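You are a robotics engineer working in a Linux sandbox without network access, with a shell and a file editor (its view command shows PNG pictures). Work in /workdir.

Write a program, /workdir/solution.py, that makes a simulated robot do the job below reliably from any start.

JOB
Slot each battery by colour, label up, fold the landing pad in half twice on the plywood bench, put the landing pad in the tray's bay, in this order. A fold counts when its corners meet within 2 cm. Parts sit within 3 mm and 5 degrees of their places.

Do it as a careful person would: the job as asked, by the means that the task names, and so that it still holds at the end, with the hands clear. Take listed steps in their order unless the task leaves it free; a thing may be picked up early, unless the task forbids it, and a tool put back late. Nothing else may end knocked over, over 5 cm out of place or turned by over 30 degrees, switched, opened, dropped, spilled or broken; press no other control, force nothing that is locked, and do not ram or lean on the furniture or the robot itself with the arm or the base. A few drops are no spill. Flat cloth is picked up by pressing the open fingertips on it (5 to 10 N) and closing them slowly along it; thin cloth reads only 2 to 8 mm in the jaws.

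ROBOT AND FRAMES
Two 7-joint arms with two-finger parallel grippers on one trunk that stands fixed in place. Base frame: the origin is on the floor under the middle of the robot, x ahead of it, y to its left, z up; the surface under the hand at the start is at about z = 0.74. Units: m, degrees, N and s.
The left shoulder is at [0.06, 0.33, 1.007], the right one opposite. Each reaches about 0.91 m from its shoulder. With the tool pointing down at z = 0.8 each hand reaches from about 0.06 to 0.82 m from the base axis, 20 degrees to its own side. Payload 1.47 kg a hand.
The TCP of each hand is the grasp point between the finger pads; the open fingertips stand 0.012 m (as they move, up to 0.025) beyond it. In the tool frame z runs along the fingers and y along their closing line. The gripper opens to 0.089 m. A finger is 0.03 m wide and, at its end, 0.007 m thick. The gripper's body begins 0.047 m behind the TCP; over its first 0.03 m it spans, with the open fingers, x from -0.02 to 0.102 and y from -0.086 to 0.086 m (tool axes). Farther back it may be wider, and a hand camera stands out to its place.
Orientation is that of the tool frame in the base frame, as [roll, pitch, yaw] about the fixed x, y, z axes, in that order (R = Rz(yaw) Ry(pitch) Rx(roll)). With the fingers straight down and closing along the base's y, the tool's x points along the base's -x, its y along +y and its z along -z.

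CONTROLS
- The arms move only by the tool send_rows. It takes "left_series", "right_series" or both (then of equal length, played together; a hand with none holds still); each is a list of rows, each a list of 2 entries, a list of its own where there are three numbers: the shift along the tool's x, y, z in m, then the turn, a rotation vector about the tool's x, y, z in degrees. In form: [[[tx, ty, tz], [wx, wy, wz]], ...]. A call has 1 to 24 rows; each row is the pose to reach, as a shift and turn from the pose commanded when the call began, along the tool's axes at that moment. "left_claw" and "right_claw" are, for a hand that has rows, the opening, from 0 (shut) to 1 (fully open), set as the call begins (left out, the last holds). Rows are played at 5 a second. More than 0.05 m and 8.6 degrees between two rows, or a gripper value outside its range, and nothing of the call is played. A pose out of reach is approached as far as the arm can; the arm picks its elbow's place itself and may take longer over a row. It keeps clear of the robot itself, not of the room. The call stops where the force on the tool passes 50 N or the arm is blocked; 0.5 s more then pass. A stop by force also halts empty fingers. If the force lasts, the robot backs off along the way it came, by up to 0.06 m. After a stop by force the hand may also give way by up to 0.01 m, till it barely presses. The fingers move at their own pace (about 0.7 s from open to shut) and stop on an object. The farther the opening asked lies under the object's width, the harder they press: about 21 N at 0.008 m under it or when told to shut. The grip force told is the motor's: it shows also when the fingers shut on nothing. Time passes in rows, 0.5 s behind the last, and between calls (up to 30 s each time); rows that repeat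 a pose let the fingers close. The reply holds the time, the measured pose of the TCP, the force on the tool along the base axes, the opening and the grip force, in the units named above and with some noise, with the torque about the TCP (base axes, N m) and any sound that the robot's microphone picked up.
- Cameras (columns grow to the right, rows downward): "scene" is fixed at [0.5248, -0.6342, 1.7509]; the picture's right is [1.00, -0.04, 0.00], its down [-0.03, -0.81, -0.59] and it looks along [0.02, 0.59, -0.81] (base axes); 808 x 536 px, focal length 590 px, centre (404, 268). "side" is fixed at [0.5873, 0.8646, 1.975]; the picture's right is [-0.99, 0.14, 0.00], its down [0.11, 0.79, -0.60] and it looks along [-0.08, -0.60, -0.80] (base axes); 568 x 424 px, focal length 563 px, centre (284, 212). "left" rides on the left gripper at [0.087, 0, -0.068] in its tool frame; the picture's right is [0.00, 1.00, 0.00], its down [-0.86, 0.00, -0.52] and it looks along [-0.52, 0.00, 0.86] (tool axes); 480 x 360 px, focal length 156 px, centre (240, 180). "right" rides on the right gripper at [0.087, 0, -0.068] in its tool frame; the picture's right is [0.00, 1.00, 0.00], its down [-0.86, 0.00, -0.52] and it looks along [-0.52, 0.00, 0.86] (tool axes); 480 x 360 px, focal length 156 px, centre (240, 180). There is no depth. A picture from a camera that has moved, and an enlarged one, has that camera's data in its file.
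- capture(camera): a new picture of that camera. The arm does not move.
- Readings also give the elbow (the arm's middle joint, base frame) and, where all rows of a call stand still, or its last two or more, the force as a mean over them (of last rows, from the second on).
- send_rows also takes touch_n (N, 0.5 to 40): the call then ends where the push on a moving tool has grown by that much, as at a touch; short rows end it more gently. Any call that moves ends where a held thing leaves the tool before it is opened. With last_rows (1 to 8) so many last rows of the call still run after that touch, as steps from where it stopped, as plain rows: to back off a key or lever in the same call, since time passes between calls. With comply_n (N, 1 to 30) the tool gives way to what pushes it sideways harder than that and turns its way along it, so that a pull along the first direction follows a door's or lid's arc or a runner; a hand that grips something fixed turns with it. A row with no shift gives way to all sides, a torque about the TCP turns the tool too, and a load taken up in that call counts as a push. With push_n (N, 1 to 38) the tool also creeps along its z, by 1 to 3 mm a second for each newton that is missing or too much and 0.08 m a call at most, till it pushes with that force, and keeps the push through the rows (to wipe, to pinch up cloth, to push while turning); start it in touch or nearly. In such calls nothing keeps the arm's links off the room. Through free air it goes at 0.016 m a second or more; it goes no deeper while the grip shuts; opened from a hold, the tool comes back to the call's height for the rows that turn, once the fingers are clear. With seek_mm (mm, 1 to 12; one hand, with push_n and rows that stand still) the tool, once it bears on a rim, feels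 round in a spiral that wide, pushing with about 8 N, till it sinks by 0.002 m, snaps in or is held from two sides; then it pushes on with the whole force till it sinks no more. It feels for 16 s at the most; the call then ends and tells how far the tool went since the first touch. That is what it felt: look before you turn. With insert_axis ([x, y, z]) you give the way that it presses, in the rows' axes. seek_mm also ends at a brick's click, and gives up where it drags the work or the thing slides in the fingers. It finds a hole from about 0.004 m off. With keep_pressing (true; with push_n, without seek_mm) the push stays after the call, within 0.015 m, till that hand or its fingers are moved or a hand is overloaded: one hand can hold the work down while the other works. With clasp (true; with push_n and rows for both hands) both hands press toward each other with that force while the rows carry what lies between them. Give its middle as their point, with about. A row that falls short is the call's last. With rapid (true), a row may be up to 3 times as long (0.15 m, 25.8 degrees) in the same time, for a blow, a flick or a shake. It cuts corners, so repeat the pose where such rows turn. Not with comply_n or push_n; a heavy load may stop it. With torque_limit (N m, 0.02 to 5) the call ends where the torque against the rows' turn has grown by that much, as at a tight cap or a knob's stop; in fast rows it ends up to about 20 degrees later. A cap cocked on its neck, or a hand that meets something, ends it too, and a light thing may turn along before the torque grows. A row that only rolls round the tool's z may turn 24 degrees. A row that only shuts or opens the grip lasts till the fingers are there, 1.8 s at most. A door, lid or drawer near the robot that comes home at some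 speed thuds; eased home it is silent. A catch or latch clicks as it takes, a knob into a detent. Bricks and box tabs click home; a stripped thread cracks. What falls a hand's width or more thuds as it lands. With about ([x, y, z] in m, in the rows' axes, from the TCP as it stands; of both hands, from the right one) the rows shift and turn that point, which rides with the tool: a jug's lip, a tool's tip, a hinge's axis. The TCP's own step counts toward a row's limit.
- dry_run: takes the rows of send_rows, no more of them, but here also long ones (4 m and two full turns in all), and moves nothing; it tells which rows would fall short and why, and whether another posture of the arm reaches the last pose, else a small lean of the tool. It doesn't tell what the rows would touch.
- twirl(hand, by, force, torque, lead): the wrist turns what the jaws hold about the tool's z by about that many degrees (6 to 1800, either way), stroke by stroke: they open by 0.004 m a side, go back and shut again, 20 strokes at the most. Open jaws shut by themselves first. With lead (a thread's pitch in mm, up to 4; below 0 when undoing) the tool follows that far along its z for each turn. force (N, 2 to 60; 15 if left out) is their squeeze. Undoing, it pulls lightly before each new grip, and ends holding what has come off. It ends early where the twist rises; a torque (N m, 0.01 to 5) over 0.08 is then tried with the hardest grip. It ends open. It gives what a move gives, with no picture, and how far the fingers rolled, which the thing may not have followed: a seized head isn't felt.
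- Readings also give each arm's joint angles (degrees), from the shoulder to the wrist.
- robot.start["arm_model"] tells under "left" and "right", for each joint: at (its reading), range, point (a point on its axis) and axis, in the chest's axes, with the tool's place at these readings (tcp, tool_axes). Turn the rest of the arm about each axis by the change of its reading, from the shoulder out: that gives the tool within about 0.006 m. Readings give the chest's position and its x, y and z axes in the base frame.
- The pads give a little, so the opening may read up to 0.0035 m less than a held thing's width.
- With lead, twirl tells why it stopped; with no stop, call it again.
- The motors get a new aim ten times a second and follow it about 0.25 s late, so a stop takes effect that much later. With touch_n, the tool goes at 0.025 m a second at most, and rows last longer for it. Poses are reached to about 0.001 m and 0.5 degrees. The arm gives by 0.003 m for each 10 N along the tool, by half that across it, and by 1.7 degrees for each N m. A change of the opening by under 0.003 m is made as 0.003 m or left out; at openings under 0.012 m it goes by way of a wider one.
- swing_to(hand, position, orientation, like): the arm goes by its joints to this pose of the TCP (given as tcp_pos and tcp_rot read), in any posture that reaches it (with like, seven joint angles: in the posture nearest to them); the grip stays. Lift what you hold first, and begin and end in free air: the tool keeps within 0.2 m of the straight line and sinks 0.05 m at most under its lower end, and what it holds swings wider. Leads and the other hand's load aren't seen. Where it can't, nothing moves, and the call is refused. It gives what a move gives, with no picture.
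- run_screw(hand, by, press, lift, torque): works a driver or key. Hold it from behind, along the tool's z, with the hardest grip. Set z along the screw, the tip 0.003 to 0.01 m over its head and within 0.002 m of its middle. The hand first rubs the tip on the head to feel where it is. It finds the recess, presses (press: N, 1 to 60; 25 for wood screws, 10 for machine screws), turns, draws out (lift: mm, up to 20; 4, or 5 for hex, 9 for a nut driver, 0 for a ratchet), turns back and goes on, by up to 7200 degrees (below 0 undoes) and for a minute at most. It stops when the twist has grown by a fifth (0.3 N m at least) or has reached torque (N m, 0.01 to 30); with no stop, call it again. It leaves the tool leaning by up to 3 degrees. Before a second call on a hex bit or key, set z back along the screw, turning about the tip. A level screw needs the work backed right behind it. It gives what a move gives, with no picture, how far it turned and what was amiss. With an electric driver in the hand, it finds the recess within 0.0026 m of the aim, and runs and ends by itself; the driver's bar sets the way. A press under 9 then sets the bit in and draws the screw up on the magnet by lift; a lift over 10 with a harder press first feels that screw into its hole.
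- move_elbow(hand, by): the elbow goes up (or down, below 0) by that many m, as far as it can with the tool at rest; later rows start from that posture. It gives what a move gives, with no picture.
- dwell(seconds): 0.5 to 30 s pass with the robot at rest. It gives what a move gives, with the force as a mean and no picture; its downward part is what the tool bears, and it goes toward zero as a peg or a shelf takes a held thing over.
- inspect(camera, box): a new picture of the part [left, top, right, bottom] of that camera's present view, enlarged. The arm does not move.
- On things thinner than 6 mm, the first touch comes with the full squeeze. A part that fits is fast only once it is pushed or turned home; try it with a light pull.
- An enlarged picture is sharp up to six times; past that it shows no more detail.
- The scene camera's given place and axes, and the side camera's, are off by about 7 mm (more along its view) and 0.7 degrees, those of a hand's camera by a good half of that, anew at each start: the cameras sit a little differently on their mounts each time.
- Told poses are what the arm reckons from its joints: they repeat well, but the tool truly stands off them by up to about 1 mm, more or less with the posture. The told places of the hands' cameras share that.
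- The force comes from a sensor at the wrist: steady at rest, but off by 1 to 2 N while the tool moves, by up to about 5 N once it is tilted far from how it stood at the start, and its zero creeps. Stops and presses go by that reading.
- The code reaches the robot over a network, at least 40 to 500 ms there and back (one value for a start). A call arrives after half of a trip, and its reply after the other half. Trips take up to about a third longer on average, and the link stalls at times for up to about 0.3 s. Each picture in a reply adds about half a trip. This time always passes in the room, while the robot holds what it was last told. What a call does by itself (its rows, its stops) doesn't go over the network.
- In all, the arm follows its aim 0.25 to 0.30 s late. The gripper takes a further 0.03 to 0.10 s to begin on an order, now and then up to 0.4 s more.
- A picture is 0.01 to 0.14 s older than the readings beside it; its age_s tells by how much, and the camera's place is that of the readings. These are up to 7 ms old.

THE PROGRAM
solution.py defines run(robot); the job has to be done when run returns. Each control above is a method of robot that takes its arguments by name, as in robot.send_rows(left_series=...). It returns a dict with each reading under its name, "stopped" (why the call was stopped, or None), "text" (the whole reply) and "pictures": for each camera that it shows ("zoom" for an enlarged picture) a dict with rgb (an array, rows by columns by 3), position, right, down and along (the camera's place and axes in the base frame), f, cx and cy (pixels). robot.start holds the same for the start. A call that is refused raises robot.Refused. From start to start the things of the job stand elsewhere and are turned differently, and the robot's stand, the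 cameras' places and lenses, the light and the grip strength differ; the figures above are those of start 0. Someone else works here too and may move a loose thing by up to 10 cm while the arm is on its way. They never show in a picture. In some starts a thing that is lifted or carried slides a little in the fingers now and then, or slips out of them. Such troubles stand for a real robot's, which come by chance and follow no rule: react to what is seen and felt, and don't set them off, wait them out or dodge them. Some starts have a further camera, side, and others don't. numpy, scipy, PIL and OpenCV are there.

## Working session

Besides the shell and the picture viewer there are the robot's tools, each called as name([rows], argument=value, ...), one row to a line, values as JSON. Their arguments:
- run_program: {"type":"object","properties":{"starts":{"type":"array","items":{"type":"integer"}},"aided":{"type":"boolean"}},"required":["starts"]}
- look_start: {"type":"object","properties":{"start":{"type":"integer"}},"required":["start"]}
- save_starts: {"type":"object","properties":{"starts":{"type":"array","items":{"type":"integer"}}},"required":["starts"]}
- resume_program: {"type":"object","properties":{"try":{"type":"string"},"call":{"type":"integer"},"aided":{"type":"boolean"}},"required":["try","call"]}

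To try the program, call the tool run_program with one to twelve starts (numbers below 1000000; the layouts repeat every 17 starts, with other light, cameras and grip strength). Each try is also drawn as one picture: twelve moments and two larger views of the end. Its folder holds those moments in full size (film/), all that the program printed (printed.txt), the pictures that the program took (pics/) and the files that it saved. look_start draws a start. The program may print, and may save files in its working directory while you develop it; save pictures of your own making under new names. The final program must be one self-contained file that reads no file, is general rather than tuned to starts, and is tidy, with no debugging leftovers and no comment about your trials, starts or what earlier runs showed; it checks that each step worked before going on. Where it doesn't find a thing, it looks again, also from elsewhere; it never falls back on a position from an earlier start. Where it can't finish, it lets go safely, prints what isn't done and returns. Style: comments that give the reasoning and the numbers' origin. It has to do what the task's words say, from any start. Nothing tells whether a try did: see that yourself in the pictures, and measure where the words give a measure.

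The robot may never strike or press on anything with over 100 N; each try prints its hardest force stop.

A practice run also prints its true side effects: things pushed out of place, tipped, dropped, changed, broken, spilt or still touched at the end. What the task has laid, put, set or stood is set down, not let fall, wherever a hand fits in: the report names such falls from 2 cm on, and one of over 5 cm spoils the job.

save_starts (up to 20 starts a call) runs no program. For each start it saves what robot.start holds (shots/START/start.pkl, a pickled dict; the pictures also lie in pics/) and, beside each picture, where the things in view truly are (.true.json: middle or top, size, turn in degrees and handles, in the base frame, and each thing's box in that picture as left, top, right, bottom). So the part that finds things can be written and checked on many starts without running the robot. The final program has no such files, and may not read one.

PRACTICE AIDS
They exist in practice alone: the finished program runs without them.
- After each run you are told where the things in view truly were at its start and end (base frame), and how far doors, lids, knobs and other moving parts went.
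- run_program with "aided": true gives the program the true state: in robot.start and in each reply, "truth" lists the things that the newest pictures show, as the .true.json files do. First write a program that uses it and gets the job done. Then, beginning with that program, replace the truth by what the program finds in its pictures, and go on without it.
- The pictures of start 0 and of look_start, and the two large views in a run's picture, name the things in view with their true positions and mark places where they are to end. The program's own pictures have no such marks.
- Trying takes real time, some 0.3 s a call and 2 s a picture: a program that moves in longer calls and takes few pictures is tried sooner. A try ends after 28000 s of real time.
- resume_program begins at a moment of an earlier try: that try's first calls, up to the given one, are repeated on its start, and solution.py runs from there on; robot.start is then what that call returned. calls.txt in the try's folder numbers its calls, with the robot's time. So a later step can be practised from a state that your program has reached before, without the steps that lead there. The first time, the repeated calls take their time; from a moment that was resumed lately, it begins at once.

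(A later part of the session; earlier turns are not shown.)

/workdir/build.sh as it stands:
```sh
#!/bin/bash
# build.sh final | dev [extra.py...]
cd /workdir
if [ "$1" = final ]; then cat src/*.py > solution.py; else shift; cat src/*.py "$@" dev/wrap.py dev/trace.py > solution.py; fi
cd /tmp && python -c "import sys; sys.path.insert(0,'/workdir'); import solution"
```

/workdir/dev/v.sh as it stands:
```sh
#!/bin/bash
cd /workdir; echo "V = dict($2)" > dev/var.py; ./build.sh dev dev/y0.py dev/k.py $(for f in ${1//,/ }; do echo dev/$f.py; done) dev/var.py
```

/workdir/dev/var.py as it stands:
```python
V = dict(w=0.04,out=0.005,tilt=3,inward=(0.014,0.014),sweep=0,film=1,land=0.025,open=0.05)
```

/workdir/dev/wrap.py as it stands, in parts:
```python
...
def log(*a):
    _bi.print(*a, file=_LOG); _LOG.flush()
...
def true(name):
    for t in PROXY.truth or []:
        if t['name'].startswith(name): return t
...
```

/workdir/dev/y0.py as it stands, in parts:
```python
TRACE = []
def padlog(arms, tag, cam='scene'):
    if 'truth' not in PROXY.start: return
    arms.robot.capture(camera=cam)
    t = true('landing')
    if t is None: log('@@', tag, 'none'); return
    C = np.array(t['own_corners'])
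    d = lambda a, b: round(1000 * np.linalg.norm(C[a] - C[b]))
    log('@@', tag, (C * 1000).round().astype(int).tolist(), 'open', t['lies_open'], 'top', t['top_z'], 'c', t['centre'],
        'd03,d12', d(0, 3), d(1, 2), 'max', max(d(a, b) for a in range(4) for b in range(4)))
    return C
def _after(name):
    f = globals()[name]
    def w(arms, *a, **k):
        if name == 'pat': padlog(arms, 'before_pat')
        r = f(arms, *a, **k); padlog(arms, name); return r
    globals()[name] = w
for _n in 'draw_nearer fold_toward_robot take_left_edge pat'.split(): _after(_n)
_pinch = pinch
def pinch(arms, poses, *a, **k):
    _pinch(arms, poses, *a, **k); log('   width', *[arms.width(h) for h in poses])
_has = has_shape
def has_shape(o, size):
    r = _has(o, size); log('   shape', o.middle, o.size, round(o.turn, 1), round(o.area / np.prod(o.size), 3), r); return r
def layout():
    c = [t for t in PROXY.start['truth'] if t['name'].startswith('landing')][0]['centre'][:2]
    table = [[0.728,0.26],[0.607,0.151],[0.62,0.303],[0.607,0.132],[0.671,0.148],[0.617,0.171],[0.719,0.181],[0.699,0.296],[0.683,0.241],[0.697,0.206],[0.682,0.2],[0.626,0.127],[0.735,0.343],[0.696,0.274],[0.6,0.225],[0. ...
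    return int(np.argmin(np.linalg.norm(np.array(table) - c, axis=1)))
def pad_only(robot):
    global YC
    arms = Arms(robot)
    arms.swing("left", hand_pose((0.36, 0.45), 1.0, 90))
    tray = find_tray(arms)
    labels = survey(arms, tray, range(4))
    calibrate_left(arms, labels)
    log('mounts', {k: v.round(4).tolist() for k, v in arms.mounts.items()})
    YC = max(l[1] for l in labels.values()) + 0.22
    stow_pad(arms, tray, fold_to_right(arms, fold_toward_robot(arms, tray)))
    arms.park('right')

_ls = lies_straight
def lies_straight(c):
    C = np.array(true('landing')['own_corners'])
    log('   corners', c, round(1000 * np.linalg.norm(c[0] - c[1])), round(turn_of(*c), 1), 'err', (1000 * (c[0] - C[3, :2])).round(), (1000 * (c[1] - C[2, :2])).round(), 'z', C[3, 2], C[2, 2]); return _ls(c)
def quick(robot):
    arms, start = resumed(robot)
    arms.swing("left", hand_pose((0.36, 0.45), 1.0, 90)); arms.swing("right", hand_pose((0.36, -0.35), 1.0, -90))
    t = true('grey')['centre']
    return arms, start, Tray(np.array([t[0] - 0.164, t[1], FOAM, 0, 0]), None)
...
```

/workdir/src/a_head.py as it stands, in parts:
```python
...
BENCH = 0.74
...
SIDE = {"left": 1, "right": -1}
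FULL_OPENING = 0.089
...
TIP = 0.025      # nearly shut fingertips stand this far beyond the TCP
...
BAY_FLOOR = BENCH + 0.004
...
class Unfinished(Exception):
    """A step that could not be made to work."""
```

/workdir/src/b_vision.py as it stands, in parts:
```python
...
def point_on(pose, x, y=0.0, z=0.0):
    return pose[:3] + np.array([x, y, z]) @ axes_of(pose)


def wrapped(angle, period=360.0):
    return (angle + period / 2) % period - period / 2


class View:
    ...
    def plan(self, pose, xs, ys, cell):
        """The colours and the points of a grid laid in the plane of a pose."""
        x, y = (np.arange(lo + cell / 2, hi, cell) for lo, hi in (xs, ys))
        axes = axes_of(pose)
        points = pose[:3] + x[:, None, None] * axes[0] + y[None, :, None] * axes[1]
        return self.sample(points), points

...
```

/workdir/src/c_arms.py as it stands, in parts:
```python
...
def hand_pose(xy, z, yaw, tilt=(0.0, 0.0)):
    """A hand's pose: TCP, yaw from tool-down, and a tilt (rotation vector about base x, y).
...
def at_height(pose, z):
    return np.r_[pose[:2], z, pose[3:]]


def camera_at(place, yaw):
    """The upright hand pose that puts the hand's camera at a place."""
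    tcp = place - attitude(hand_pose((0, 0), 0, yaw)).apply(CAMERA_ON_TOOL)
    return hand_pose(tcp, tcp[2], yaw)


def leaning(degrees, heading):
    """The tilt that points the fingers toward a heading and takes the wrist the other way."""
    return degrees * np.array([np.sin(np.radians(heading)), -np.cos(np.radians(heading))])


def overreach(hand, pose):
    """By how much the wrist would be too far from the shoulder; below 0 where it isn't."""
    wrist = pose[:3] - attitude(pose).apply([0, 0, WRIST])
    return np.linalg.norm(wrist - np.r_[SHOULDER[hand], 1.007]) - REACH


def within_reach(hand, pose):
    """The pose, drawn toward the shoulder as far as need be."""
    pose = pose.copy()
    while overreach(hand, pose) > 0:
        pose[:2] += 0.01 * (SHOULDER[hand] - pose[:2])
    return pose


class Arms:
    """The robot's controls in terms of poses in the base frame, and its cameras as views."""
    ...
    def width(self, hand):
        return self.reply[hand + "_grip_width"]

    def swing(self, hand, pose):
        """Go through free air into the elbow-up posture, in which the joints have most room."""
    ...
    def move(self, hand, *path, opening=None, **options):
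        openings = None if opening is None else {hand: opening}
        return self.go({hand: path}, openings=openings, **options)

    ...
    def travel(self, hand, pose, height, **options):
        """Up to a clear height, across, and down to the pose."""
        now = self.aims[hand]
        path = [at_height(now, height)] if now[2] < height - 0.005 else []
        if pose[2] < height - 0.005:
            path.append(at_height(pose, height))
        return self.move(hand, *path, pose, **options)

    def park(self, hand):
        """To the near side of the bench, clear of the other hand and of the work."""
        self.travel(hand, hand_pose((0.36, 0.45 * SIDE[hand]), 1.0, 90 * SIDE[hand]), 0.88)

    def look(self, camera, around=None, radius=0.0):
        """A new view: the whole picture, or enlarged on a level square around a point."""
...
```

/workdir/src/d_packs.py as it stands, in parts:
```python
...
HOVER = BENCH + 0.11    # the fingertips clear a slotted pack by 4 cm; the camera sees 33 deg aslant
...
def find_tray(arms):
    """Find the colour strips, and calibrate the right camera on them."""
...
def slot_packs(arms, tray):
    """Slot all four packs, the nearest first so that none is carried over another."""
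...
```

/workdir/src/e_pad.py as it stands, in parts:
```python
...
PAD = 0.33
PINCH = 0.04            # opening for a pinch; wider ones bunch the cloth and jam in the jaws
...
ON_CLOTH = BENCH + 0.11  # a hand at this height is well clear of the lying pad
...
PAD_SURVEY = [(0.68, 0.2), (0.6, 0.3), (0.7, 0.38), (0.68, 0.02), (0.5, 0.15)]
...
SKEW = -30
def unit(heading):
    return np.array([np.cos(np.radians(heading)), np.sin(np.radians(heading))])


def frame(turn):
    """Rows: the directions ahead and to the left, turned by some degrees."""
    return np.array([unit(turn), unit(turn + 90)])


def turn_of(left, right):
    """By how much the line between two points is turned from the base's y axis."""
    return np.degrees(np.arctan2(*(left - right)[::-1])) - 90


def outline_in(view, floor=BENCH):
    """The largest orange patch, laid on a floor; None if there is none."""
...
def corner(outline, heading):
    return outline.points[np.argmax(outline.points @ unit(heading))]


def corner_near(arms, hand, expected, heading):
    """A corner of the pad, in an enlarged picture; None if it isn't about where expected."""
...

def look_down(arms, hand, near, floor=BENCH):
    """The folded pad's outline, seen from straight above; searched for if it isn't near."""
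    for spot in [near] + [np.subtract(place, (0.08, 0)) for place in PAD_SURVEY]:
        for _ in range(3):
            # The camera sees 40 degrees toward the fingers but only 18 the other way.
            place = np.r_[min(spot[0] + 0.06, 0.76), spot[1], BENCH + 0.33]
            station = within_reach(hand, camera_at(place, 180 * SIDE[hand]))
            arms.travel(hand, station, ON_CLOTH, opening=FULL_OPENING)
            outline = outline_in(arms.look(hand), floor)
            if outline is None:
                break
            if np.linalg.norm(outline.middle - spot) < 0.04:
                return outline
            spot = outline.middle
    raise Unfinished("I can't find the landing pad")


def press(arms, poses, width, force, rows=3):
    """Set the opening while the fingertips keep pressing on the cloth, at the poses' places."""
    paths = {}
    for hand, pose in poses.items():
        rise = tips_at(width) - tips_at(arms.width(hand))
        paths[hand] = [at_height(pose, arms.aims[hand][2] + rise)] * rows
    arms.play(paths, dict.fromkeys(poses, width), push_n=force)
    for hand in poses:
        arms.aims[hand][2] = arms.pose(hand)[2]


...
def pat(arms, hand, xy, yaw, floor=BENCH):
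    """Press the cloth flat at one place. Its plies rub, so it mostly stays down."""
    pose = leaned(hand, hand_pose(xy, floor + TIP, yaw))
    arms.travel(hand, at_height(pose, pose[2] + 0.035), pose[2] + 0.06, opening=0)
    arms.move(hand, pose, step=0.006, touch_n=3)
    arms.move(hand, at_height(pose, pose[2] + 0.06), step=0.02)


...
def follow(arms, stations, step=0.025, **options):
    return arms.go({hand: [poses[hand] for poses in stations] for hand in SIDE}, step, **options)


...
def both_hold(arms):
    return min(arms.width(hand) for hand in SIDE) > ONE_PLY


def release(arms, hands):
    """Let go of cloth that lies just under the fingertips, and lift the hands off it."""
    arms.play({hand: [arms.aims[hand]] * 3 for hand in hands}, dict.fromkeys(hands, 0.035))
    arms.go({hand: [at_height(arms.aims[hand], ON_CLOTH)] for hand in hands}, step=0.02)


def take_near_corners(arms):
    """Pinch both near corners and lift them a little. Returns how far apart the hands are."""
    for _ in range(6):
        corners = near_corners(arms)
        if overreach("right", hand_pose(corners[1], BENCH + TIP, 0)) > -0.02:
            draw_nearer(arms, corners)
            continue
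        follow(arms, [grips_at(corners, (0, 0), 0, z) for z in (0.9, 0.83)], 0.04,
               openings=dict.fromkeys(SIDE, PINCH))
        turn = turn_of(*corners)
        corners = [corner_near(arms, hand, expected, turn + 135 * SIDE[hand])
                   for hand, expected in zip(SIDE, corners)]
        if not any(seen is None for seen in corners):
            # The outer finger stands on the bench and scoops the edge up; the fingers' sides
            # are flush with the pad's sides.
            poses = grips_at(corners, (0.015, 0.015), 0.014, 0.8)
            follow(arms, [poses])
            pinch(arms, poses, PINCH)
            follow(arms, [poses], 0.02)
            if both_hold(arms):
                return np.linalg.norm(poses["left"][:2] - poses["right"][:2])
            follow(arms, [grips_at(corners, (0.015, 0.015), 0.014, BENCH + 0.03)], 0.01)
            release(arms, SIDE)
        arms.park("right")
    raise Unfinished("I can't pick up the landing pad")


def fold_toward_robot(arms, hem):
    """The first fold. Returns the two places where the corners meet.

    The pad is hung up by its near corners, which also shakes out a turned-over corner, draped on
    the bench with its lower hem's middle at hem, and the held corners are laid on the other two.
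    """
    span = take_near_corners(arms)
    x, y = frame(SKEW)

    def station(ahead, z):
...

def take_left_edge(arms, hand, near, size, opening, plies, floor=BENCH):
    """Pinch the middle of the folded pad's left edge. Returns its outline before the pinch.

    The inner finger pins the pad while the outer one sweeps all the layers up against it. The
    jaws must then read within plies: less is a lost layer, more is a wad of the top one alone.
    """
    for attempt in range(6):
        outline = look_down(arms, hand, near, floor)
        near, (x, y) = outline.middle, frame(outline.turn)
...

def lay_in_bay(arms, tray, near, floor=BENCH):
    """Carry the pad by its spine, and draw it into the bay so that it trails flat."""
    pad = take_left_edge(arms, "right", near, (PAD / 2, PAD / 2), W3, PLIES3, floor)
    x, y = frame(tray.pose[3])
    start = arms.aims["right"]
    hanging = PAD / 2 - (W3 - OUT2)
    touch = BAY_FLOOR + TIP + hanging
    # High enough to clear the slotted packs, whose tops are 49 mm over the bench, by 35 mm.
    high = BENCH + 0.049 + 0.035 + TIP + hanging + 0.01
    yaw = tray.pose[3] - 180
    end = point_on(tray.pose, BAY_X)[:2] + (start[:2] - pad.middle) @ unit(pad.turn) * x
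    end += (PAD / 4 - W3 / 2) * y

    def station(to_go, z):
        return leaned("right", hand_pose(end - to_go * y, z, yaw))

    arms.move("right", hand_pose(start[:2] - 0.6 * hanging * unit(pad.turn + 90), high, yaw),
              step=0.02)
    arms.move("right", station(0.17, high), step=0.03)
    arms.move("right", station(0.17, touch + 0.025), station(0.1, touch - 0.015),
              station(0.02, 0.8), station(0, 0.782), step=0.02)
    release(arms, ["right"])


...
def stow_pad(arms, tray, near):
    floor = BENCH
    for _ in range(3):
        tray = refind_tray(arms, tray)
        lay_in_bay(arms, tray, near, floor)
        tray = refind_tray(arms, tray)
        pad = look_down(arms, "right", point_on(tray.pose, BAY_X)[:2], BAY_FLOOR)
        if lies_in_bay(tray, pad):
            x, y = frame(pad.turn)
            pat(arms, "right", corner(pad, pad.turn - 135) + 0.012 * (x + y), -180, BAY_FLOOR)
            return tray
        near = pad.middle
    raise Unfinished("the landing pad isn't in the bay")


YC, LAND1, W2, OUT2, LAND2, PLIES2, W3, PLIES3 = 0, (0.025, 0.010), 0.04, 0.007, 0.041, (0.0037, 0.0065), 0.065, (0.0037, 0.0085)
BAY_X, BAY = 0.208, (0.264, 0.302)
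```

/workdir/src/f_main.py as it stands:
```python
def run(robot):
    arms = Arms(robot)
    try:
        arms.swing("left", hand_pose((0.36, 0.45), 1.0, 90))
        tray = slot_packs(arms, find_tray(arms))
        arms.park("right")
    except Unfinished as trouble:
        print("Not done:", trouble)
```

```bash
cd /workdir && python - <<'EOF'
s = open('src/e_pad.py').read()
a = s.index('def look_down(')
b = s.index('def press(')
s = s[:a] + '''def look_down(arms, hand, near, yaw, floor=BENCH):
    """The folded pad's outline, seen from straight above; searched for if it isn't near."""
    for spot in [near] + [np.subtract(place, (0.08, 0)) for place in PAD_SURVEY]:
        for _ in range(3):
            # The camera sees 40 degrees toward the fingers but only 18 the other way.
            place = np.r_[np.minimum(spot - 0.06 * unit(yaw), (0.76, 1)), BENCH + 0.33]
            arms.travel(hand, within_reach(hand, camera_at(place, yaw)), ON_CLOTH,
                        opening=FULL_OPENING)
            outline = outline_in(arms.look(hand), floor)
            if outline is None:
                break
            if np.linalg.norm(outline.middle - spot) < 0.04:
                return outline
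            spot = outline.middle
    raise Unfinished("I can't find the landing pad")


''' + s[b:]
a = s.index('def take_left_edge(')
b = s.index('def lay_in_bay(')
s = s[:a] + '''def hem_place(arms):
    """Where to lay the first fold: on the bench, yet near enough for the second one."""
    arms.travel("right", camera_at(np.array([0.42, -0.1, BENCH + 0.33]), -90), HOVER)
    rgb, points = arms.look("right").plan(np.array([0, 0, BENCH, 0, 0]), (0.12, 0.42), (-0.28, -0.04),
                                          0.004)
    arms.park("right")
    # Floor and stand are less than half as bright as plywood.
    profile = np.nanmedian(rgb[..., 1], axis=1)
    edge = points[np.flatnonzero(profile < 0.65 * np.nanmedian(profile[-25:])).max(initial=0), 0, 0]
    x, y = frame(SKEW)
    hem = np.array([edge + 0.035 + PAD / 2 * y[0], 0.1])
    while overreach("right", astride(hem + PAD / 2 * y, SKEW, -0.015, BENCH + TIP)["right"]) > 0.005:
        hem[1] -= 0.005
    return hem


def astride(hem_corner, turn, left, z, span=0.137):
    """Both hands at an end of the strip, jaws closing along it, cameras outward.

    They lean by 3 degrees, which brings the finger on the bench as low as the hem's lower layer
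    although the other finger stands on two layers.
    """
    x, y = frame(turn)
    first, tilt = hem_corner + 0.014 * x + left * y, leaning(TILT2, turn - 90)
    return {"left": hand_pose(first, z, turn, tilt),
            "right": hand_pose(first + span * x, z, turn - 180, tilt)}


def shifted(poses, shift, z):
    return {hand: hand_pose(pose[:2] + shift, z, pose[3], pose[4:]) for hand, pose in poses.items()}


def left_behind(arms, turn):
    """Whether a layer still lies on the bench beyond the jaws, which have drawn back 35 mm."""
    outline, y = outline_in(arms.look("left", arms.aims["left"], 0.08)), unit(turn + 90)
    return outline is None or (outline.points @ y).max() > arms.aims["left"][:2] @ y + 0.02


def take_left_end(arms, near):
    """Pinch both corners of the strip's left end and lift them a little. Returns its outline."""
    for attempt in range(6):
        arms.travel("right", hand_pose(near + 0.22 * unit(SKEW - 30), 0.9, SKEW - 180), ON_CLOTH)
        strip = look_down(arms, "left", near, SKEW)
        near, turn = strip.middle, SKEW + wrapped(strip.turn - SKEW, 90)
        if not has_shape(strip, (PAD / 2, PAD)):
            raise Unfinished("the landing pad doesn't lie as it should after the first fold")
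        corners = [corner(strip, turn + 135), corner(strip, turn + 45)]
        poses = astride(corners[0], turn, -0.015, 0.83)
        arms.move("left", poses["left"], opening=PINCH)
        arms.move("right", at_height(poses["right"], 0.86), poses["right"], opening=PINCH)
        corners = [corner_near(arms, hand, expected, turn + 90 + 45 * SIDE[hand])
                   for hand, expected in zip(SIDE, corners)]
        if any(seen is None for seen in corners):
            continue
        turn = turn_of(*corners) - 90
        poses = astride(corners[0], turn, OUT1 - PINCH / 2, 0.79,
                        np.linalg.norm(np.subtract(*corners)) - 0.028)
        y = unit(turn + 90)
        follow(arms, [poses])
        pinch(arms, poses, PINCH)
        follow(arms, [shifted(poses, -0.02 * y, 0.815)], 0.015)
        if both_hold(arms) and not left_behind(arms, turn):
            return strip._replace(turn=SKEW + wrapped(strip.turn - SKEW, 90))
        follow(arms, [shifted(poses, 0 * y, BENCH + TIP + 0.01)], 0.01)
        release(arms, SIDE)
    raise Unfinished("I can't get hold of both layers of the landing pad")


def fold_to_right(arms, near):
    """The second fold: the strip's left end onto its right end. Returns the middle of the pad."""
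    strip = take_left_end(arms, near)
    x, y = frame(strip.turn)
    poses, target = dict(arms.aims), corner(strip, strip.turn - 135)

    def station(to_go, z):
        shift = target + (0.014 + LAND2[0]) * x + (LAND2[1] + to_go) * y - poses["left"][:2]
        return shifted(poses, shift, z)

    way = (poses["left"][:2] - station(0, 0)["left"][:2]) @ y
    follow(arms, [station(way - 0.025, 0.855), station(way / 2, 0.875)])
    # The pinch may have slid the strip by some millimetres, so look where its end is now.
    seen = corner_near(arms, "left", target, strip.turn - 135)
    target = target if seen is None else seen
    follow(arms, [station(0.05, 0.845), station(0, 0.794)])
    follow(arms, [station(0, 0.782)], 0.008)
    release(arms, SIDE, 0.05)
    arms.travel("right", hand_pose(target + 0.3 * x, 0.9, SKEW - 180), ON_CLOTH)
    pat(arms, "left", target + 0.012 * (x + y), SKEW)
    arms.park("left")
    return target + PAD / 4 * (x + y)


def take_spine(arms, near, floor):
    """Pinch the middle of the second crease. Returns the pad's outline before the pinch.

    The inner finger pins the pad while the outer one sweeps all the layers up against it. The
    jaws must then read within plies: less is a lost layer, more is a wad of the top one alone.
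    """
    hand, opening, plies = "right", W3, PLIES3
    for attempt in range(6):
        outline = look_down(arms, hand, near, -180, floor)
        near, (x, y) = outline.middle, frame(outline.turn)
        if attempt == 0 and not has_shape(outline, (PAD / 2, PAD / 2)):
            raise Unfinished("the landing pad doesn't lie as it should after the second fold")
        along = near @ x + (-0.007, 0.008, -0.02)[attempt % 3]

        def grip(seen):
            edge = (seen.points[np.abs(seen.points @ x - along) < 0.015] @ y).max(initial=-1)
            return hand_pose(along * x + (edge + OUT2 - opening / 2) * y, floor + 0.08,
                             outline.turn - 180)

        arms.travel(hand, grip(outline), ON_CLOTH, opening=opening)
        close = outline_in(arms.look(hand, np.r_[grip(outline)[:2] + 0.03 * x, floor], 0.07), floor)
        if close is None or np.linalg.norm(
                corner(close, outline.turn + 45) - corner(outline, outline.turn + 45)) > 0.02:
            continue
        pose = grip(close)
        arms.move(hand, at_height(pose, floor + 0.06))
        pinch(arms, {hand: pose}, opening, -y * opening / 2, floor, plies[1])
        low = arms.aims[hand]
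        if plies[0] < arms.width(hand) < plies[1]:
            arms.move(hand, low + np.r_[-0.005 * y, 0.035, np.zeros(3)], step=0.015)
            if arms.width(hand) > plies[0]:
                return outline
        # Opening toward the edge strokes the cloth flat again.
        low = at_height(low, floor + TIP + 0.006)
        arms.move(hand, low, step=0.015)
        arms.move(hand, low + np.r_[opening * y, np.zeros(4)], step=0.01, opening=0.03)
    raise Unfinished("I can't get hold of all the landing pad's layers")


''' + s[b:]
s = s.replace('pad = take_left_edge(arms, "right", near, (PAD / 2, PAD / 2), W3, PLIES3, floor)', 'pad = take_spine(arms, near, floor)')
s = s.replace('look_down(arms, "right", point_on(tray.pose, BAY_X)[:2], BAY_FLOOR)', 'look_down(arms, "right", point_on(tray.pose, BAY_X)[:2], -180, BAY_FLOOR)')
s = s.replace('''def release(arms, hands):''', '''def release(arms, hands, opening=0.035):''').replace('dict.fromkeys(hands, 0.035))', 'dict.fromkeys(hands, opening))')
s = s.replace('''    release(arms, SIDE)
    return corners
''', '''    release(arms, SIDE)
    return np.mean(corners, axis=0) + PAD / 4 * unit(turn_of(*corners))
''').replace('"""The first fold. Returns the two places where the corners meet.', '"""The first fold. Returns the middle of the strip that it makes.')
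a = s.index('YC, LAND1')
s = s[:a] + '''LAND1, OUT1, TILT2, LAND2, OUT2, W3, PLIES3 = (0.025, 0.010), 0.005, 3, (0.005, 0.036), 0.007, 0.065, (0.0037, 0.0085)
BAY_X, BAY = 0.208, (0.264, 0.302)
'''
open('src/e_pad.py','w').write(s)
open('src/f_main.py','w').write('''

def run(robot):
    arms = Arms(robot)
    try:
        arms.swing("left", hand_pose((0.36, 0.45), 1.0, 90))
        tray = slot_packs(arms, find_tray(arms))
        near = fold_to_right(arms, fold_toward_robot(arms, hem_place(arms)))
        stow_pad(arms, tray, near)
        arms.park("right")
    except Unfinished as trouble:
        print("Not done:", trouble)
''')
s = open('dev/y0.py').read()
a = s.index('def padlog'); b = s.index('def layout')
s = s[:a] + '''def padlog(arms, tag, cam='scene'):
    if 'truth' not in PROXY.start: return
    arms.robot.capture(camera=cam)
    t = true('landing')
    if t is None: log('@@', tag, 'none'); return
    C = np.array(t['own_corners'])
    turn = 0 if C[2, 1] < -0.2 and C[2, 0] > 0.5 else SKEW
    r = lambda v: (1000 * np.r_[frame(turn) @ v[:2], v[2]]).round().astype(int).tolist()
    D = lambda a, b: round(1000 * np.linalg.norm(C[a] - C[b]))
    if D(2, 3) > 100: log('@@', tag, 'C1-C2', r(C[1] - C[2]), 'C0-C3', r(C[0] - C[3]), 'C3-C2', r(C[3] - C[2]), 'C2', (C[2] * 1000).round().astype(int).tolist(), 'pairs', D(1, 2), D(0, 3), 'open', t['lies_open'])
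    else: log('@@', tag, *[f'C{k} {r(C[k] - C[2])}' for k in (1, 0, 3)], 'C2', (C[2] * 1000).round().astype(int).tolist(), 'MAX', max(D(a, b) for a in range(4) for b in range(4)), 'open', t['lies_open'], 'top', t['top_z'])
    return C
def _after(name):
    f = globals()[name]
    def w(arms, *a, **k):
        if name == 'pat': padlog(arms, 'before_pat')
        r = f(arms, *a, **k); padlog(arms, name); return r
    globals()[name] = w
for _n in 'draw_nearer fold_toward_robot take_left_end pat'.split(): _after(_n)
_pinch = pinch
def pinch(arms, poses, *a, **k):
    _pinch(arms, poses, *a, **k); log('   width', *[arms.width(h) for h in poses])
_has = has_shape
def has_shape(o, size):
    r = _has(o, size); log('   shape', o.middle, o.size, round(o.turn, 1), round(o.area / np.prod(o.size), 3), r); return r
_lb = left_behind
def left_behind(arms, turn):
    r = _lb(arms, turn); log('   width left_behind', r); return r
_hp = hem_place
def hem_place(arms):
    r = _hp(arms); log('@@ hem', r); return r
''' + s[b:]
a = s.index('def pad_only'); b = s.index('_ls = lies')
s = s[:a] + '''def pad_only(robot):
    globals().update(V)
    arms, start, tray = quick(robot)
    near = fold_to_right(arms, fold_toward_robot(arms, hem_place(arms)))
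    stow_pad(arms, tray, near)
    arms.park('right')
''' + s[b:]
s = s.replace("    C = np.array(true('landing')['own_corners'])\n    log('   corners', c,", "    if 'truth' not in PROXY.start: return _ls(c)\n    C = np.array(true('landing')['own_corners'])\n    log('   corners', c,")
open('dev/y0.py','w').write(s)
open('dev/z1.py','w').write('DEV = pad_only\n')
EOF
dev/v.sh z1 ""
```

```text
(no output)
```

run_program(starts=[18,21,22,23,26,27,31,33], aided=true)

```text
start 18: the program ran to its end; ended at 165 s after 119 calls; force stops 0; side effects: none; picture: runs/037_start18/film.png
truly, at the start (base frame, m): green flight pack middle [0.621, -0.187, 0.756], turned -103.0 degrees; pink flight pack middle [0.532, -0.118, 0.756], turned -58.0 degrees; white flight pack middle [0.527, -0.215, 0.756], turned -88.0 degrees; blue flight pack middle [0.633, -0.062, 0.756], turned -109.0 degrees; landing pad middle [0.607, 0.151, 0.741], its own corners [[0.469, 0.335, 0.741], [0.428, 0.01, 0.741], [0.757, -0.026, 0.741], [0.668, 0.167, 0.741]], 88% lying open; plywood bench top [0.625, -0.325, 0.74], turned -90.0 degrees; tray's bay top [0.714, -0.45, 0.744], turned -90.0 degrees; grey field tray middle [0.67, -0.45, 0.758], turned -90.0 degrees
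truly, at the end (base frame, m): green flight pack middle [0.621, -0.187, 0.756], turned -103.0 degrees; pink flight pack middle [0.532, -0.118, 0.756], turned -58.0 degrees; white flight pack middle [0.527, -0.215, 0.756], turned -88.0 degrees; blue flight pack middle [0.633, -0.062, 0.756], turned -109.0 degrees; landing pad middle [0.718, -0.418, 0.754], its own corners [[0.634, -0.499, 0.754], [0.636, -0.485, 0.745], [0.651, -0.492, 0.745], [0.648, -0.483, 0.758]], 21% lying open; plywood bench top [0.625, -0.325, 0.74], turned -90.0 degrees; tray's bay top [0.714, -0.45, 0.744], turned -90.0 degrees; grey field tray middle [0.67, -0.45, 0.758], turned -90.0 degrees; white lead middle [0.6, 0.535, 0.742]; yellow lead middle [0.6, 0.68, 0.742]

start 21: the program ran to its end; ended at 152 s after 106 calls; force stops 0; side effects: none; picture: runs/037_start21/film.png
truly, at the start (base frame, m): green flight pack middle [0.646, -0.225, 0.756], turned -112.0 degrees; pink flight pack middle [0.568, -0.121, 0.756], turned -112.0 degrees; white flight pack middle [0.572, -0.218, 0.756], turned -120.0 degrees; blue flight pack middle [0.651, -0.054, 0.756], turned -75.0 degrees; landing pad middle [0.671, 0.148, 0.741], its own corners [[0.517, 0.318, 0.741], [0.507, -0.009, 0.741], [0.837, -0.014, 0.741], [0.73, 0.169, 0.741]], 88% lying open; plywood bench top [0.625, -0.325, 0.74], turned -90.0 degrees; tray's bay top [0.714, -0.45, 0.744], turned -90.0 degrees; grey field tray middle [0.67, -0.45, 0.758], turned -90.0 degrees
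truly, at the end (base frame, m): green flight pack middle [0.646, -0.225, 0.756], turned -112.0 degrees; pink flight pack middle [0.568, -0.121, 0.756], turned -112.0 degrees; white flight pack middle [0.572, -0.218, 0.756], turned -120.0 degrees; blue flight pack middle [0.651, -0.054, 0.756], turned -75.0 degrees; landing pad middle [0.709, -0.437, 0.75], its own corners [[0.632, -0.533, 0.751], [0.621, -0.507, 0.745], [0.636, -0.514, 0.745], [0.642, -0.505, 0.763]], 26% lying open; plywood bench top [0.625, -0.325, 0.74], turned -90.0 degrees; tray's bay top [0.714, -0.45, 0.744], turned -90.0 degrees; grey field tray middle [0.67, -0.45, 0.758], turned -90.0 degrees; white lead middle [0.6, 0.535, 0.742]; yellow lead middle [0.6, 0.68, 0.742]; white plug middle [0.698, 0.495, 0.746], turned -90.0 degrees; white plug middle [0.698, 0.575, 0.746], turned -90.0 degrees

start 22: the program ran to its end; ended at 102 s after 53 calls; force stops 0; side effects: none; picture: runs/037_start22/film.png
truly, at the start (base frame, m): green flight pack middle [0.632, -0.166, 0.756], turned -82.0 degrees; pink flight pack middle [0.542, -0.04, 0.756], turned -106.0 degrees; white flight pack middle [0.557, -0.144, 0.756], turned -87.0 degrees; blue flight pack middle [0.64, -0.029, 0.756], turned -72.0 degrees; landing pad middle [0.617, 0.171, 0.741], its own corners [[0.452, 0.332, 0.741], [0.462, 0.005, 0.741], [0.792, 0.02, 0.741], [0.674, 0.196, 0.741]], 89% lying open; plywood bench top [0.625, -0.275, 0.74], turned -90.0 degrees; tray's bay top [0.714, -0.4, 0.744], turned -90.0 degrees; grey field tray middle [0.67, -0.4, 0.758], turned -90.0 degrees
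truly, at the end (base frame, m): green flight pack middle [0.632, -0.166, 0.756], turned -82.0 degrees; pink flight pack middle [0.542, -0.04, 0.756], turned -106.0 degrees; white flight pack middle [0.557, -0.144, 0.756], turned -87.0 degrees; blue flight pack middle [0.64, -0.029, 0.756], turned -72.0 degrees; landing pad middle [0.407, 0.024, 0.742], its own corners [[0.434, 0.202, 0.748], [0.243, -0.069, 0.742], [0.24, -0.037, 0.741], [0.478, 0.201, 0.741]], 52% lying open; plywood bench top [0.625, -0.275, 0.74], turned -90.0 degrees; tray's bay top [0.714, -0.4, 0.744], turned -90.0 degrees; grey field tray middle [0.67, -0.4, 0.758], turned -90.0 degrees
"the landing pad doesn't lie as it should after the first fold")
<run_path>.Unfinished: the landing pad doesn't lie as it should after the first fold

start 23: the program ran to its end; ended at 236 s after 154 calls; force stops 0; side effects: none; picture: runs/037_start23/film.png
truly, at the start (base frame, m): green flight pack middle [0.635, -0.203, 0.756], turned -100.0 degrees; pink flight pack middle [0.571, -0.061, 0.756], turned -113.0 degrees; white flight pack middle [0.563, -0.204, 0.756], turned -72.0 degrees; blue flight pack middle [0.666, -0.069, 0.756], turned -88.0 degrees; landing pad middle [0.719, 0.181, 0.741], its own corners [[0.604, 0.38, 0.741], [0.525, 0.063, 0.741], [0.847, -0.012, 0.741], [0.782, 0.19, 0.741]], 89% lying open; plywood bench top [0.625, -0.325, 0.74], turned -90.0 degrees; tray's bay top [0.714, -0.45, 0.744], turned -90.0 degrees; grey field tray middle [0.67, -0.45, 0.758], turned -90.0 degrees
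truly, at the end (base frame, m): green flight pack middle [0.635, -0.203, 0.756], turned -100.0 degrees; pink flight pack middle [0.571, -0.061, 0.756], turned -113.0 degrees; white flight pack middle [0.563, -0.204, 0.756], turned -72.0 degrees; blue flight pack middle [0.666, -0.069, 0.756], turned -88.0 degrees; landing pad middle [0.721, -0.431, 0.75], its own corners [[0.66, -0.551, 0.75], [0.647, -0.503, 0.746], [0.646, -0.506, 0.745], [0.671, -0.515, 0.76]], 27% lying open; plywood bench top [0.625, -0.325, 0.74], turned -90.0 degrees; tray's bay top [0.714, -0.45, 0.744], turned -90.0 degrees; grey field tray middle [0.67, -0.45, 0.758], turned -90.0 degrees

start 26: the program ran to its end; ended at 189 s after 123 calls; force stops 0; side effects: none; picture: runs/037_start26/film.png
truly, at the start (base frame, m): green flight pack middle [0.628, -0.166, 0.756], turned -98.0 degrees; pink flight pack middle [0.574, -0.06, 0.756], turned -69.0 degrees; white flight pack middle [0.532, -0.152, 0.756], turned -82.0 degrees; blue flight pack middle [0.639, -0.023, 0.756], turned -81.0 degrees; landing pad middle [0.697, 0.206, 0.741], its own corners [[0.58, 0.405, 0.741], [0.503, 0.086, 0.741], [0.825, 0.014, 0.741], [0.759, 0.216, 0.741]], 88% lying open; plywood bench top [0.625, -0.275, 0.74], turned -90.0 degrees; tray's bay top [0.714, -0.4, 0.744], turned -90.0 degrees; grey field tray middle [0.67, -0.4, 0.758], turned -90.0 degrees
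truly, at the end (base frame, m): green flight pack middle [0.628, -0.166, 0.756], turned -98.0 degrees; pink flight pack middle [0.574, -0.06, 0.756], turned -69.0 degrees; white flight pack middle [0.532, -0.152, 0.756], turned -82.0 degrees; blue flight pack middle [0.639, -0.023, 0.756], turned -81.0 degrees; landing pad middle [0.715, -0.368, 0.753], its own corners [[0.638, -0.455, 0.754], [0.635, -0.439, 0.745], [0.649, -0.435, 0.745], [0.648, -0.436, 0.756]], 22% lying open; plywood bench top [0.625, -0.275, 0.74], turned -90.0 degrees; tray's bay top [0.714, -0.4, 0.744], turned -90.0 degrees; grey field tray middle [0.67, -0.4, 0.758], turned -90.0 degrees; white lead middle [0.6, 0.585, 0.742]; white plug middle [0.698, 0.545, 0.746], turned -90.0 degrees; yellow lead middle [0.6, 0.73, 0.742]

start 27: the program ran to its end; ended at 151 s after 102 calls; force stops 0; side effects: none; picture: runs/037_start27/film.png
truly, at the start (base frame, m): green flight pack middle [0.656, -0.137, 0.756], turned -112.0 degrees; pink flight pack middle [0.53, -0.078, 0.756], turned -102.0 degrees; white flight pack middle [0.553, -0.178, 0.756], turned -111.0 degrees; blue flight pack middle [0.66, -0.048, 0.756], turned -76.0 degrees; landing pad middle [0.682, 0.2, 0.741], its own corners [[0.487, 0.322, 0.741], [0.566, 0.004, 0.741], [0.885, 0.089, 0.741], [0.733, 0.237, 0.741]], 89% lying open; plywood bench top [0.625, -0.275, 0.74], turned -90.0 degrees; tray's bay top [0.714, -0.4, 0.744], turned -90.0 degrees; grey field tray middle [0.67, -0.4, 0.758], turned -90.0 degrees
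truly, at the end (base frame, m): green flight pack middle [0.656, -0.137, 0.756], turned -112.0 degrees; pink flight pack middle [0.53, -0.078, 0.756], turned -102.0 degrees; white flight pack middle [0.553, -0.178, 0.756], turned -111.0 degrees; blue flight pack middle [0.66, -0.048, 0.756], turned -76.0 degrees; landing pad middle [0.711, -0.387, 0.75], its own corners [[0.633, -0.481, 0.754], [0.628, -0.462, 0.745], [0.639, -0.464, 0.745], [0.639, -0.456, 0.762]], 25% lying open; plywood bench top [0.625, -0.275, 0.74], turned -90.0 degrees; tray's bay top [0.714, -0.4, 0.744], turned -90.0 degrees; grey field tray middle [0.67, -0.4, 0.758], turned -90.0 degrees; white lead middle [0.6, 0.585, 0.742]; white plug middle [0.698, 0.545, 0.746], turned -90.0 degrees; yellow lead middle [0.6, 0.73, 0.742]

start 31: the program ran to its end; ended at 256 s after 178 calls; force stops 0; side effects: none; picture: runs/037_start31/film.png
truly, at the start (base frame, m): green flight pack middle [0.667, -0.139, 0.756], turned -65.0 degrees; pink flight pack middle [0.577, -0.002, 0.756], turned -84.0 degrees; white flight pack middle [0.567, -0.124, 0.756], turned -118.0 degrees; blue flight pack middle [0.652, -0.018, 0.756], turned -95.0 degrees; landing pad middle [0.6, 0.225, 0.741], its own corners [[0.468, 0.414, 0.741], [0.416, 0.091, 0.741], [0.743, 0.043, 0.741], [0.661, 0.239, 0.741]], 88% lying open; plywood bench top [0.625, -0.275, 0.74], turned -90.0 degrees; tray's bay top [0.714, -0.4, 0.744], turned -90.0 degrees; grey field tray middle [0.67, -0.4, 0.758], turned -90.0 degrees
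truly, at the end (base frame, m): green flight pack middle [0.667, -0.139, 0.756], turned -65.0 degrees; pink flight pack middle [0.577, -0.002, 0.756], turned -84.0 degrees; white flight pack middle [0.567, -0.124, 0.756], turned -118.0 degrees; blue flight pack middle [0.652, -0.018, 0.756], turned -95.0 degrees; landing pad middle [0.711, -0.382, 0.752], its own corners [[0.629, -0.446, 0.762], [0.628, -0.474, 0.745], [0.638, -0.488, 0.745], [0.635, -0.399, 0.761]], 27% lying open; plywood bench top [0.625, -0.275, 0.74], turned -90.0 degrees; tray's bay top [0.714, -0.4, 0.744], turned -90.0 degrees; grey field tray middle [0.67, -0.4, 0.758], turned -90.0 degrees; white lead middle [0.6, 0.585, 0.742]; white plug middle [0.698, 0.545, 0.746], turned -90.0 degrees

start 33: the program ran to its end; ended at 166 s after 123 calls; force stops 0; side effects: none; picture: runs/037_start33/film.png
truly, at the start (base frame, m): green flight pack middle [0.624, -0.235, 0.756], turned -59.0 degrees; pink flight pack middle [0.532, -0.066, 0.756], turned -104.0 degrees; white flight pack middle [0.52, -0.178, 0.756], turned -109.0 degrees; blue flight pack middle [0.669, -0.097, 0.756], turned -101.0 degrees; landing pad middle [0.601, 0.171, 0.741], its own corners [[0.435, 0.331, 0.741], [0.447, 0.003, 0.741], [0.777, 0.021, 0.741], [0.658, 0.197, 0.741]], 88% lying open; plywood bench top [0.625, -0.325, 0.74], turned -90.0 degrees; tray's bay top [0.714, -0.45, 0.744], turned -90.0 degrees; grey field tray middle [0.67, -0.45, 0.758], turned -90.0 degrees
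truly, at the end (base frame, m): green flight pack middle [0.624, -0.235, 0.756], turned -59.0 degrees; pink flight pack middle [0.532, -0.066, 0.756], turned -104.0 degrees; white flight pack middle [0.52, -0.178, 0.756], turned -109.0 degrees; blue flight pack middle [0.669, -0.097, 0.756], turned -101.0 degrees; landing pad middle [0.718, -0.435, 0.75], its own corners [[0.634, -0.524, 0.753], [0.648, -0.502, 0.745], [0.659, -0.529, 0.745], [0.648, -0.483, 0.763]], 25% lying open; plywood bench top [0.625, -0.325, 0.74], turned -90.0 degrees; tray's bay top [0.714, -0.45, 0.744], turned -90.0 degrees; grey field tray middle [0.67, -0.45, 0.758], turned -90.0 degrees; white lead middle [0.6, 0.535, 0.742]; yellow lead middle [0.6, 0.68, 0.742]; white plug middle [0.698, 0.495, 0.746], turned -90.0 degrees; white plug middle [0.698, 0.575, 0.746], turned -90.0 degrees
```

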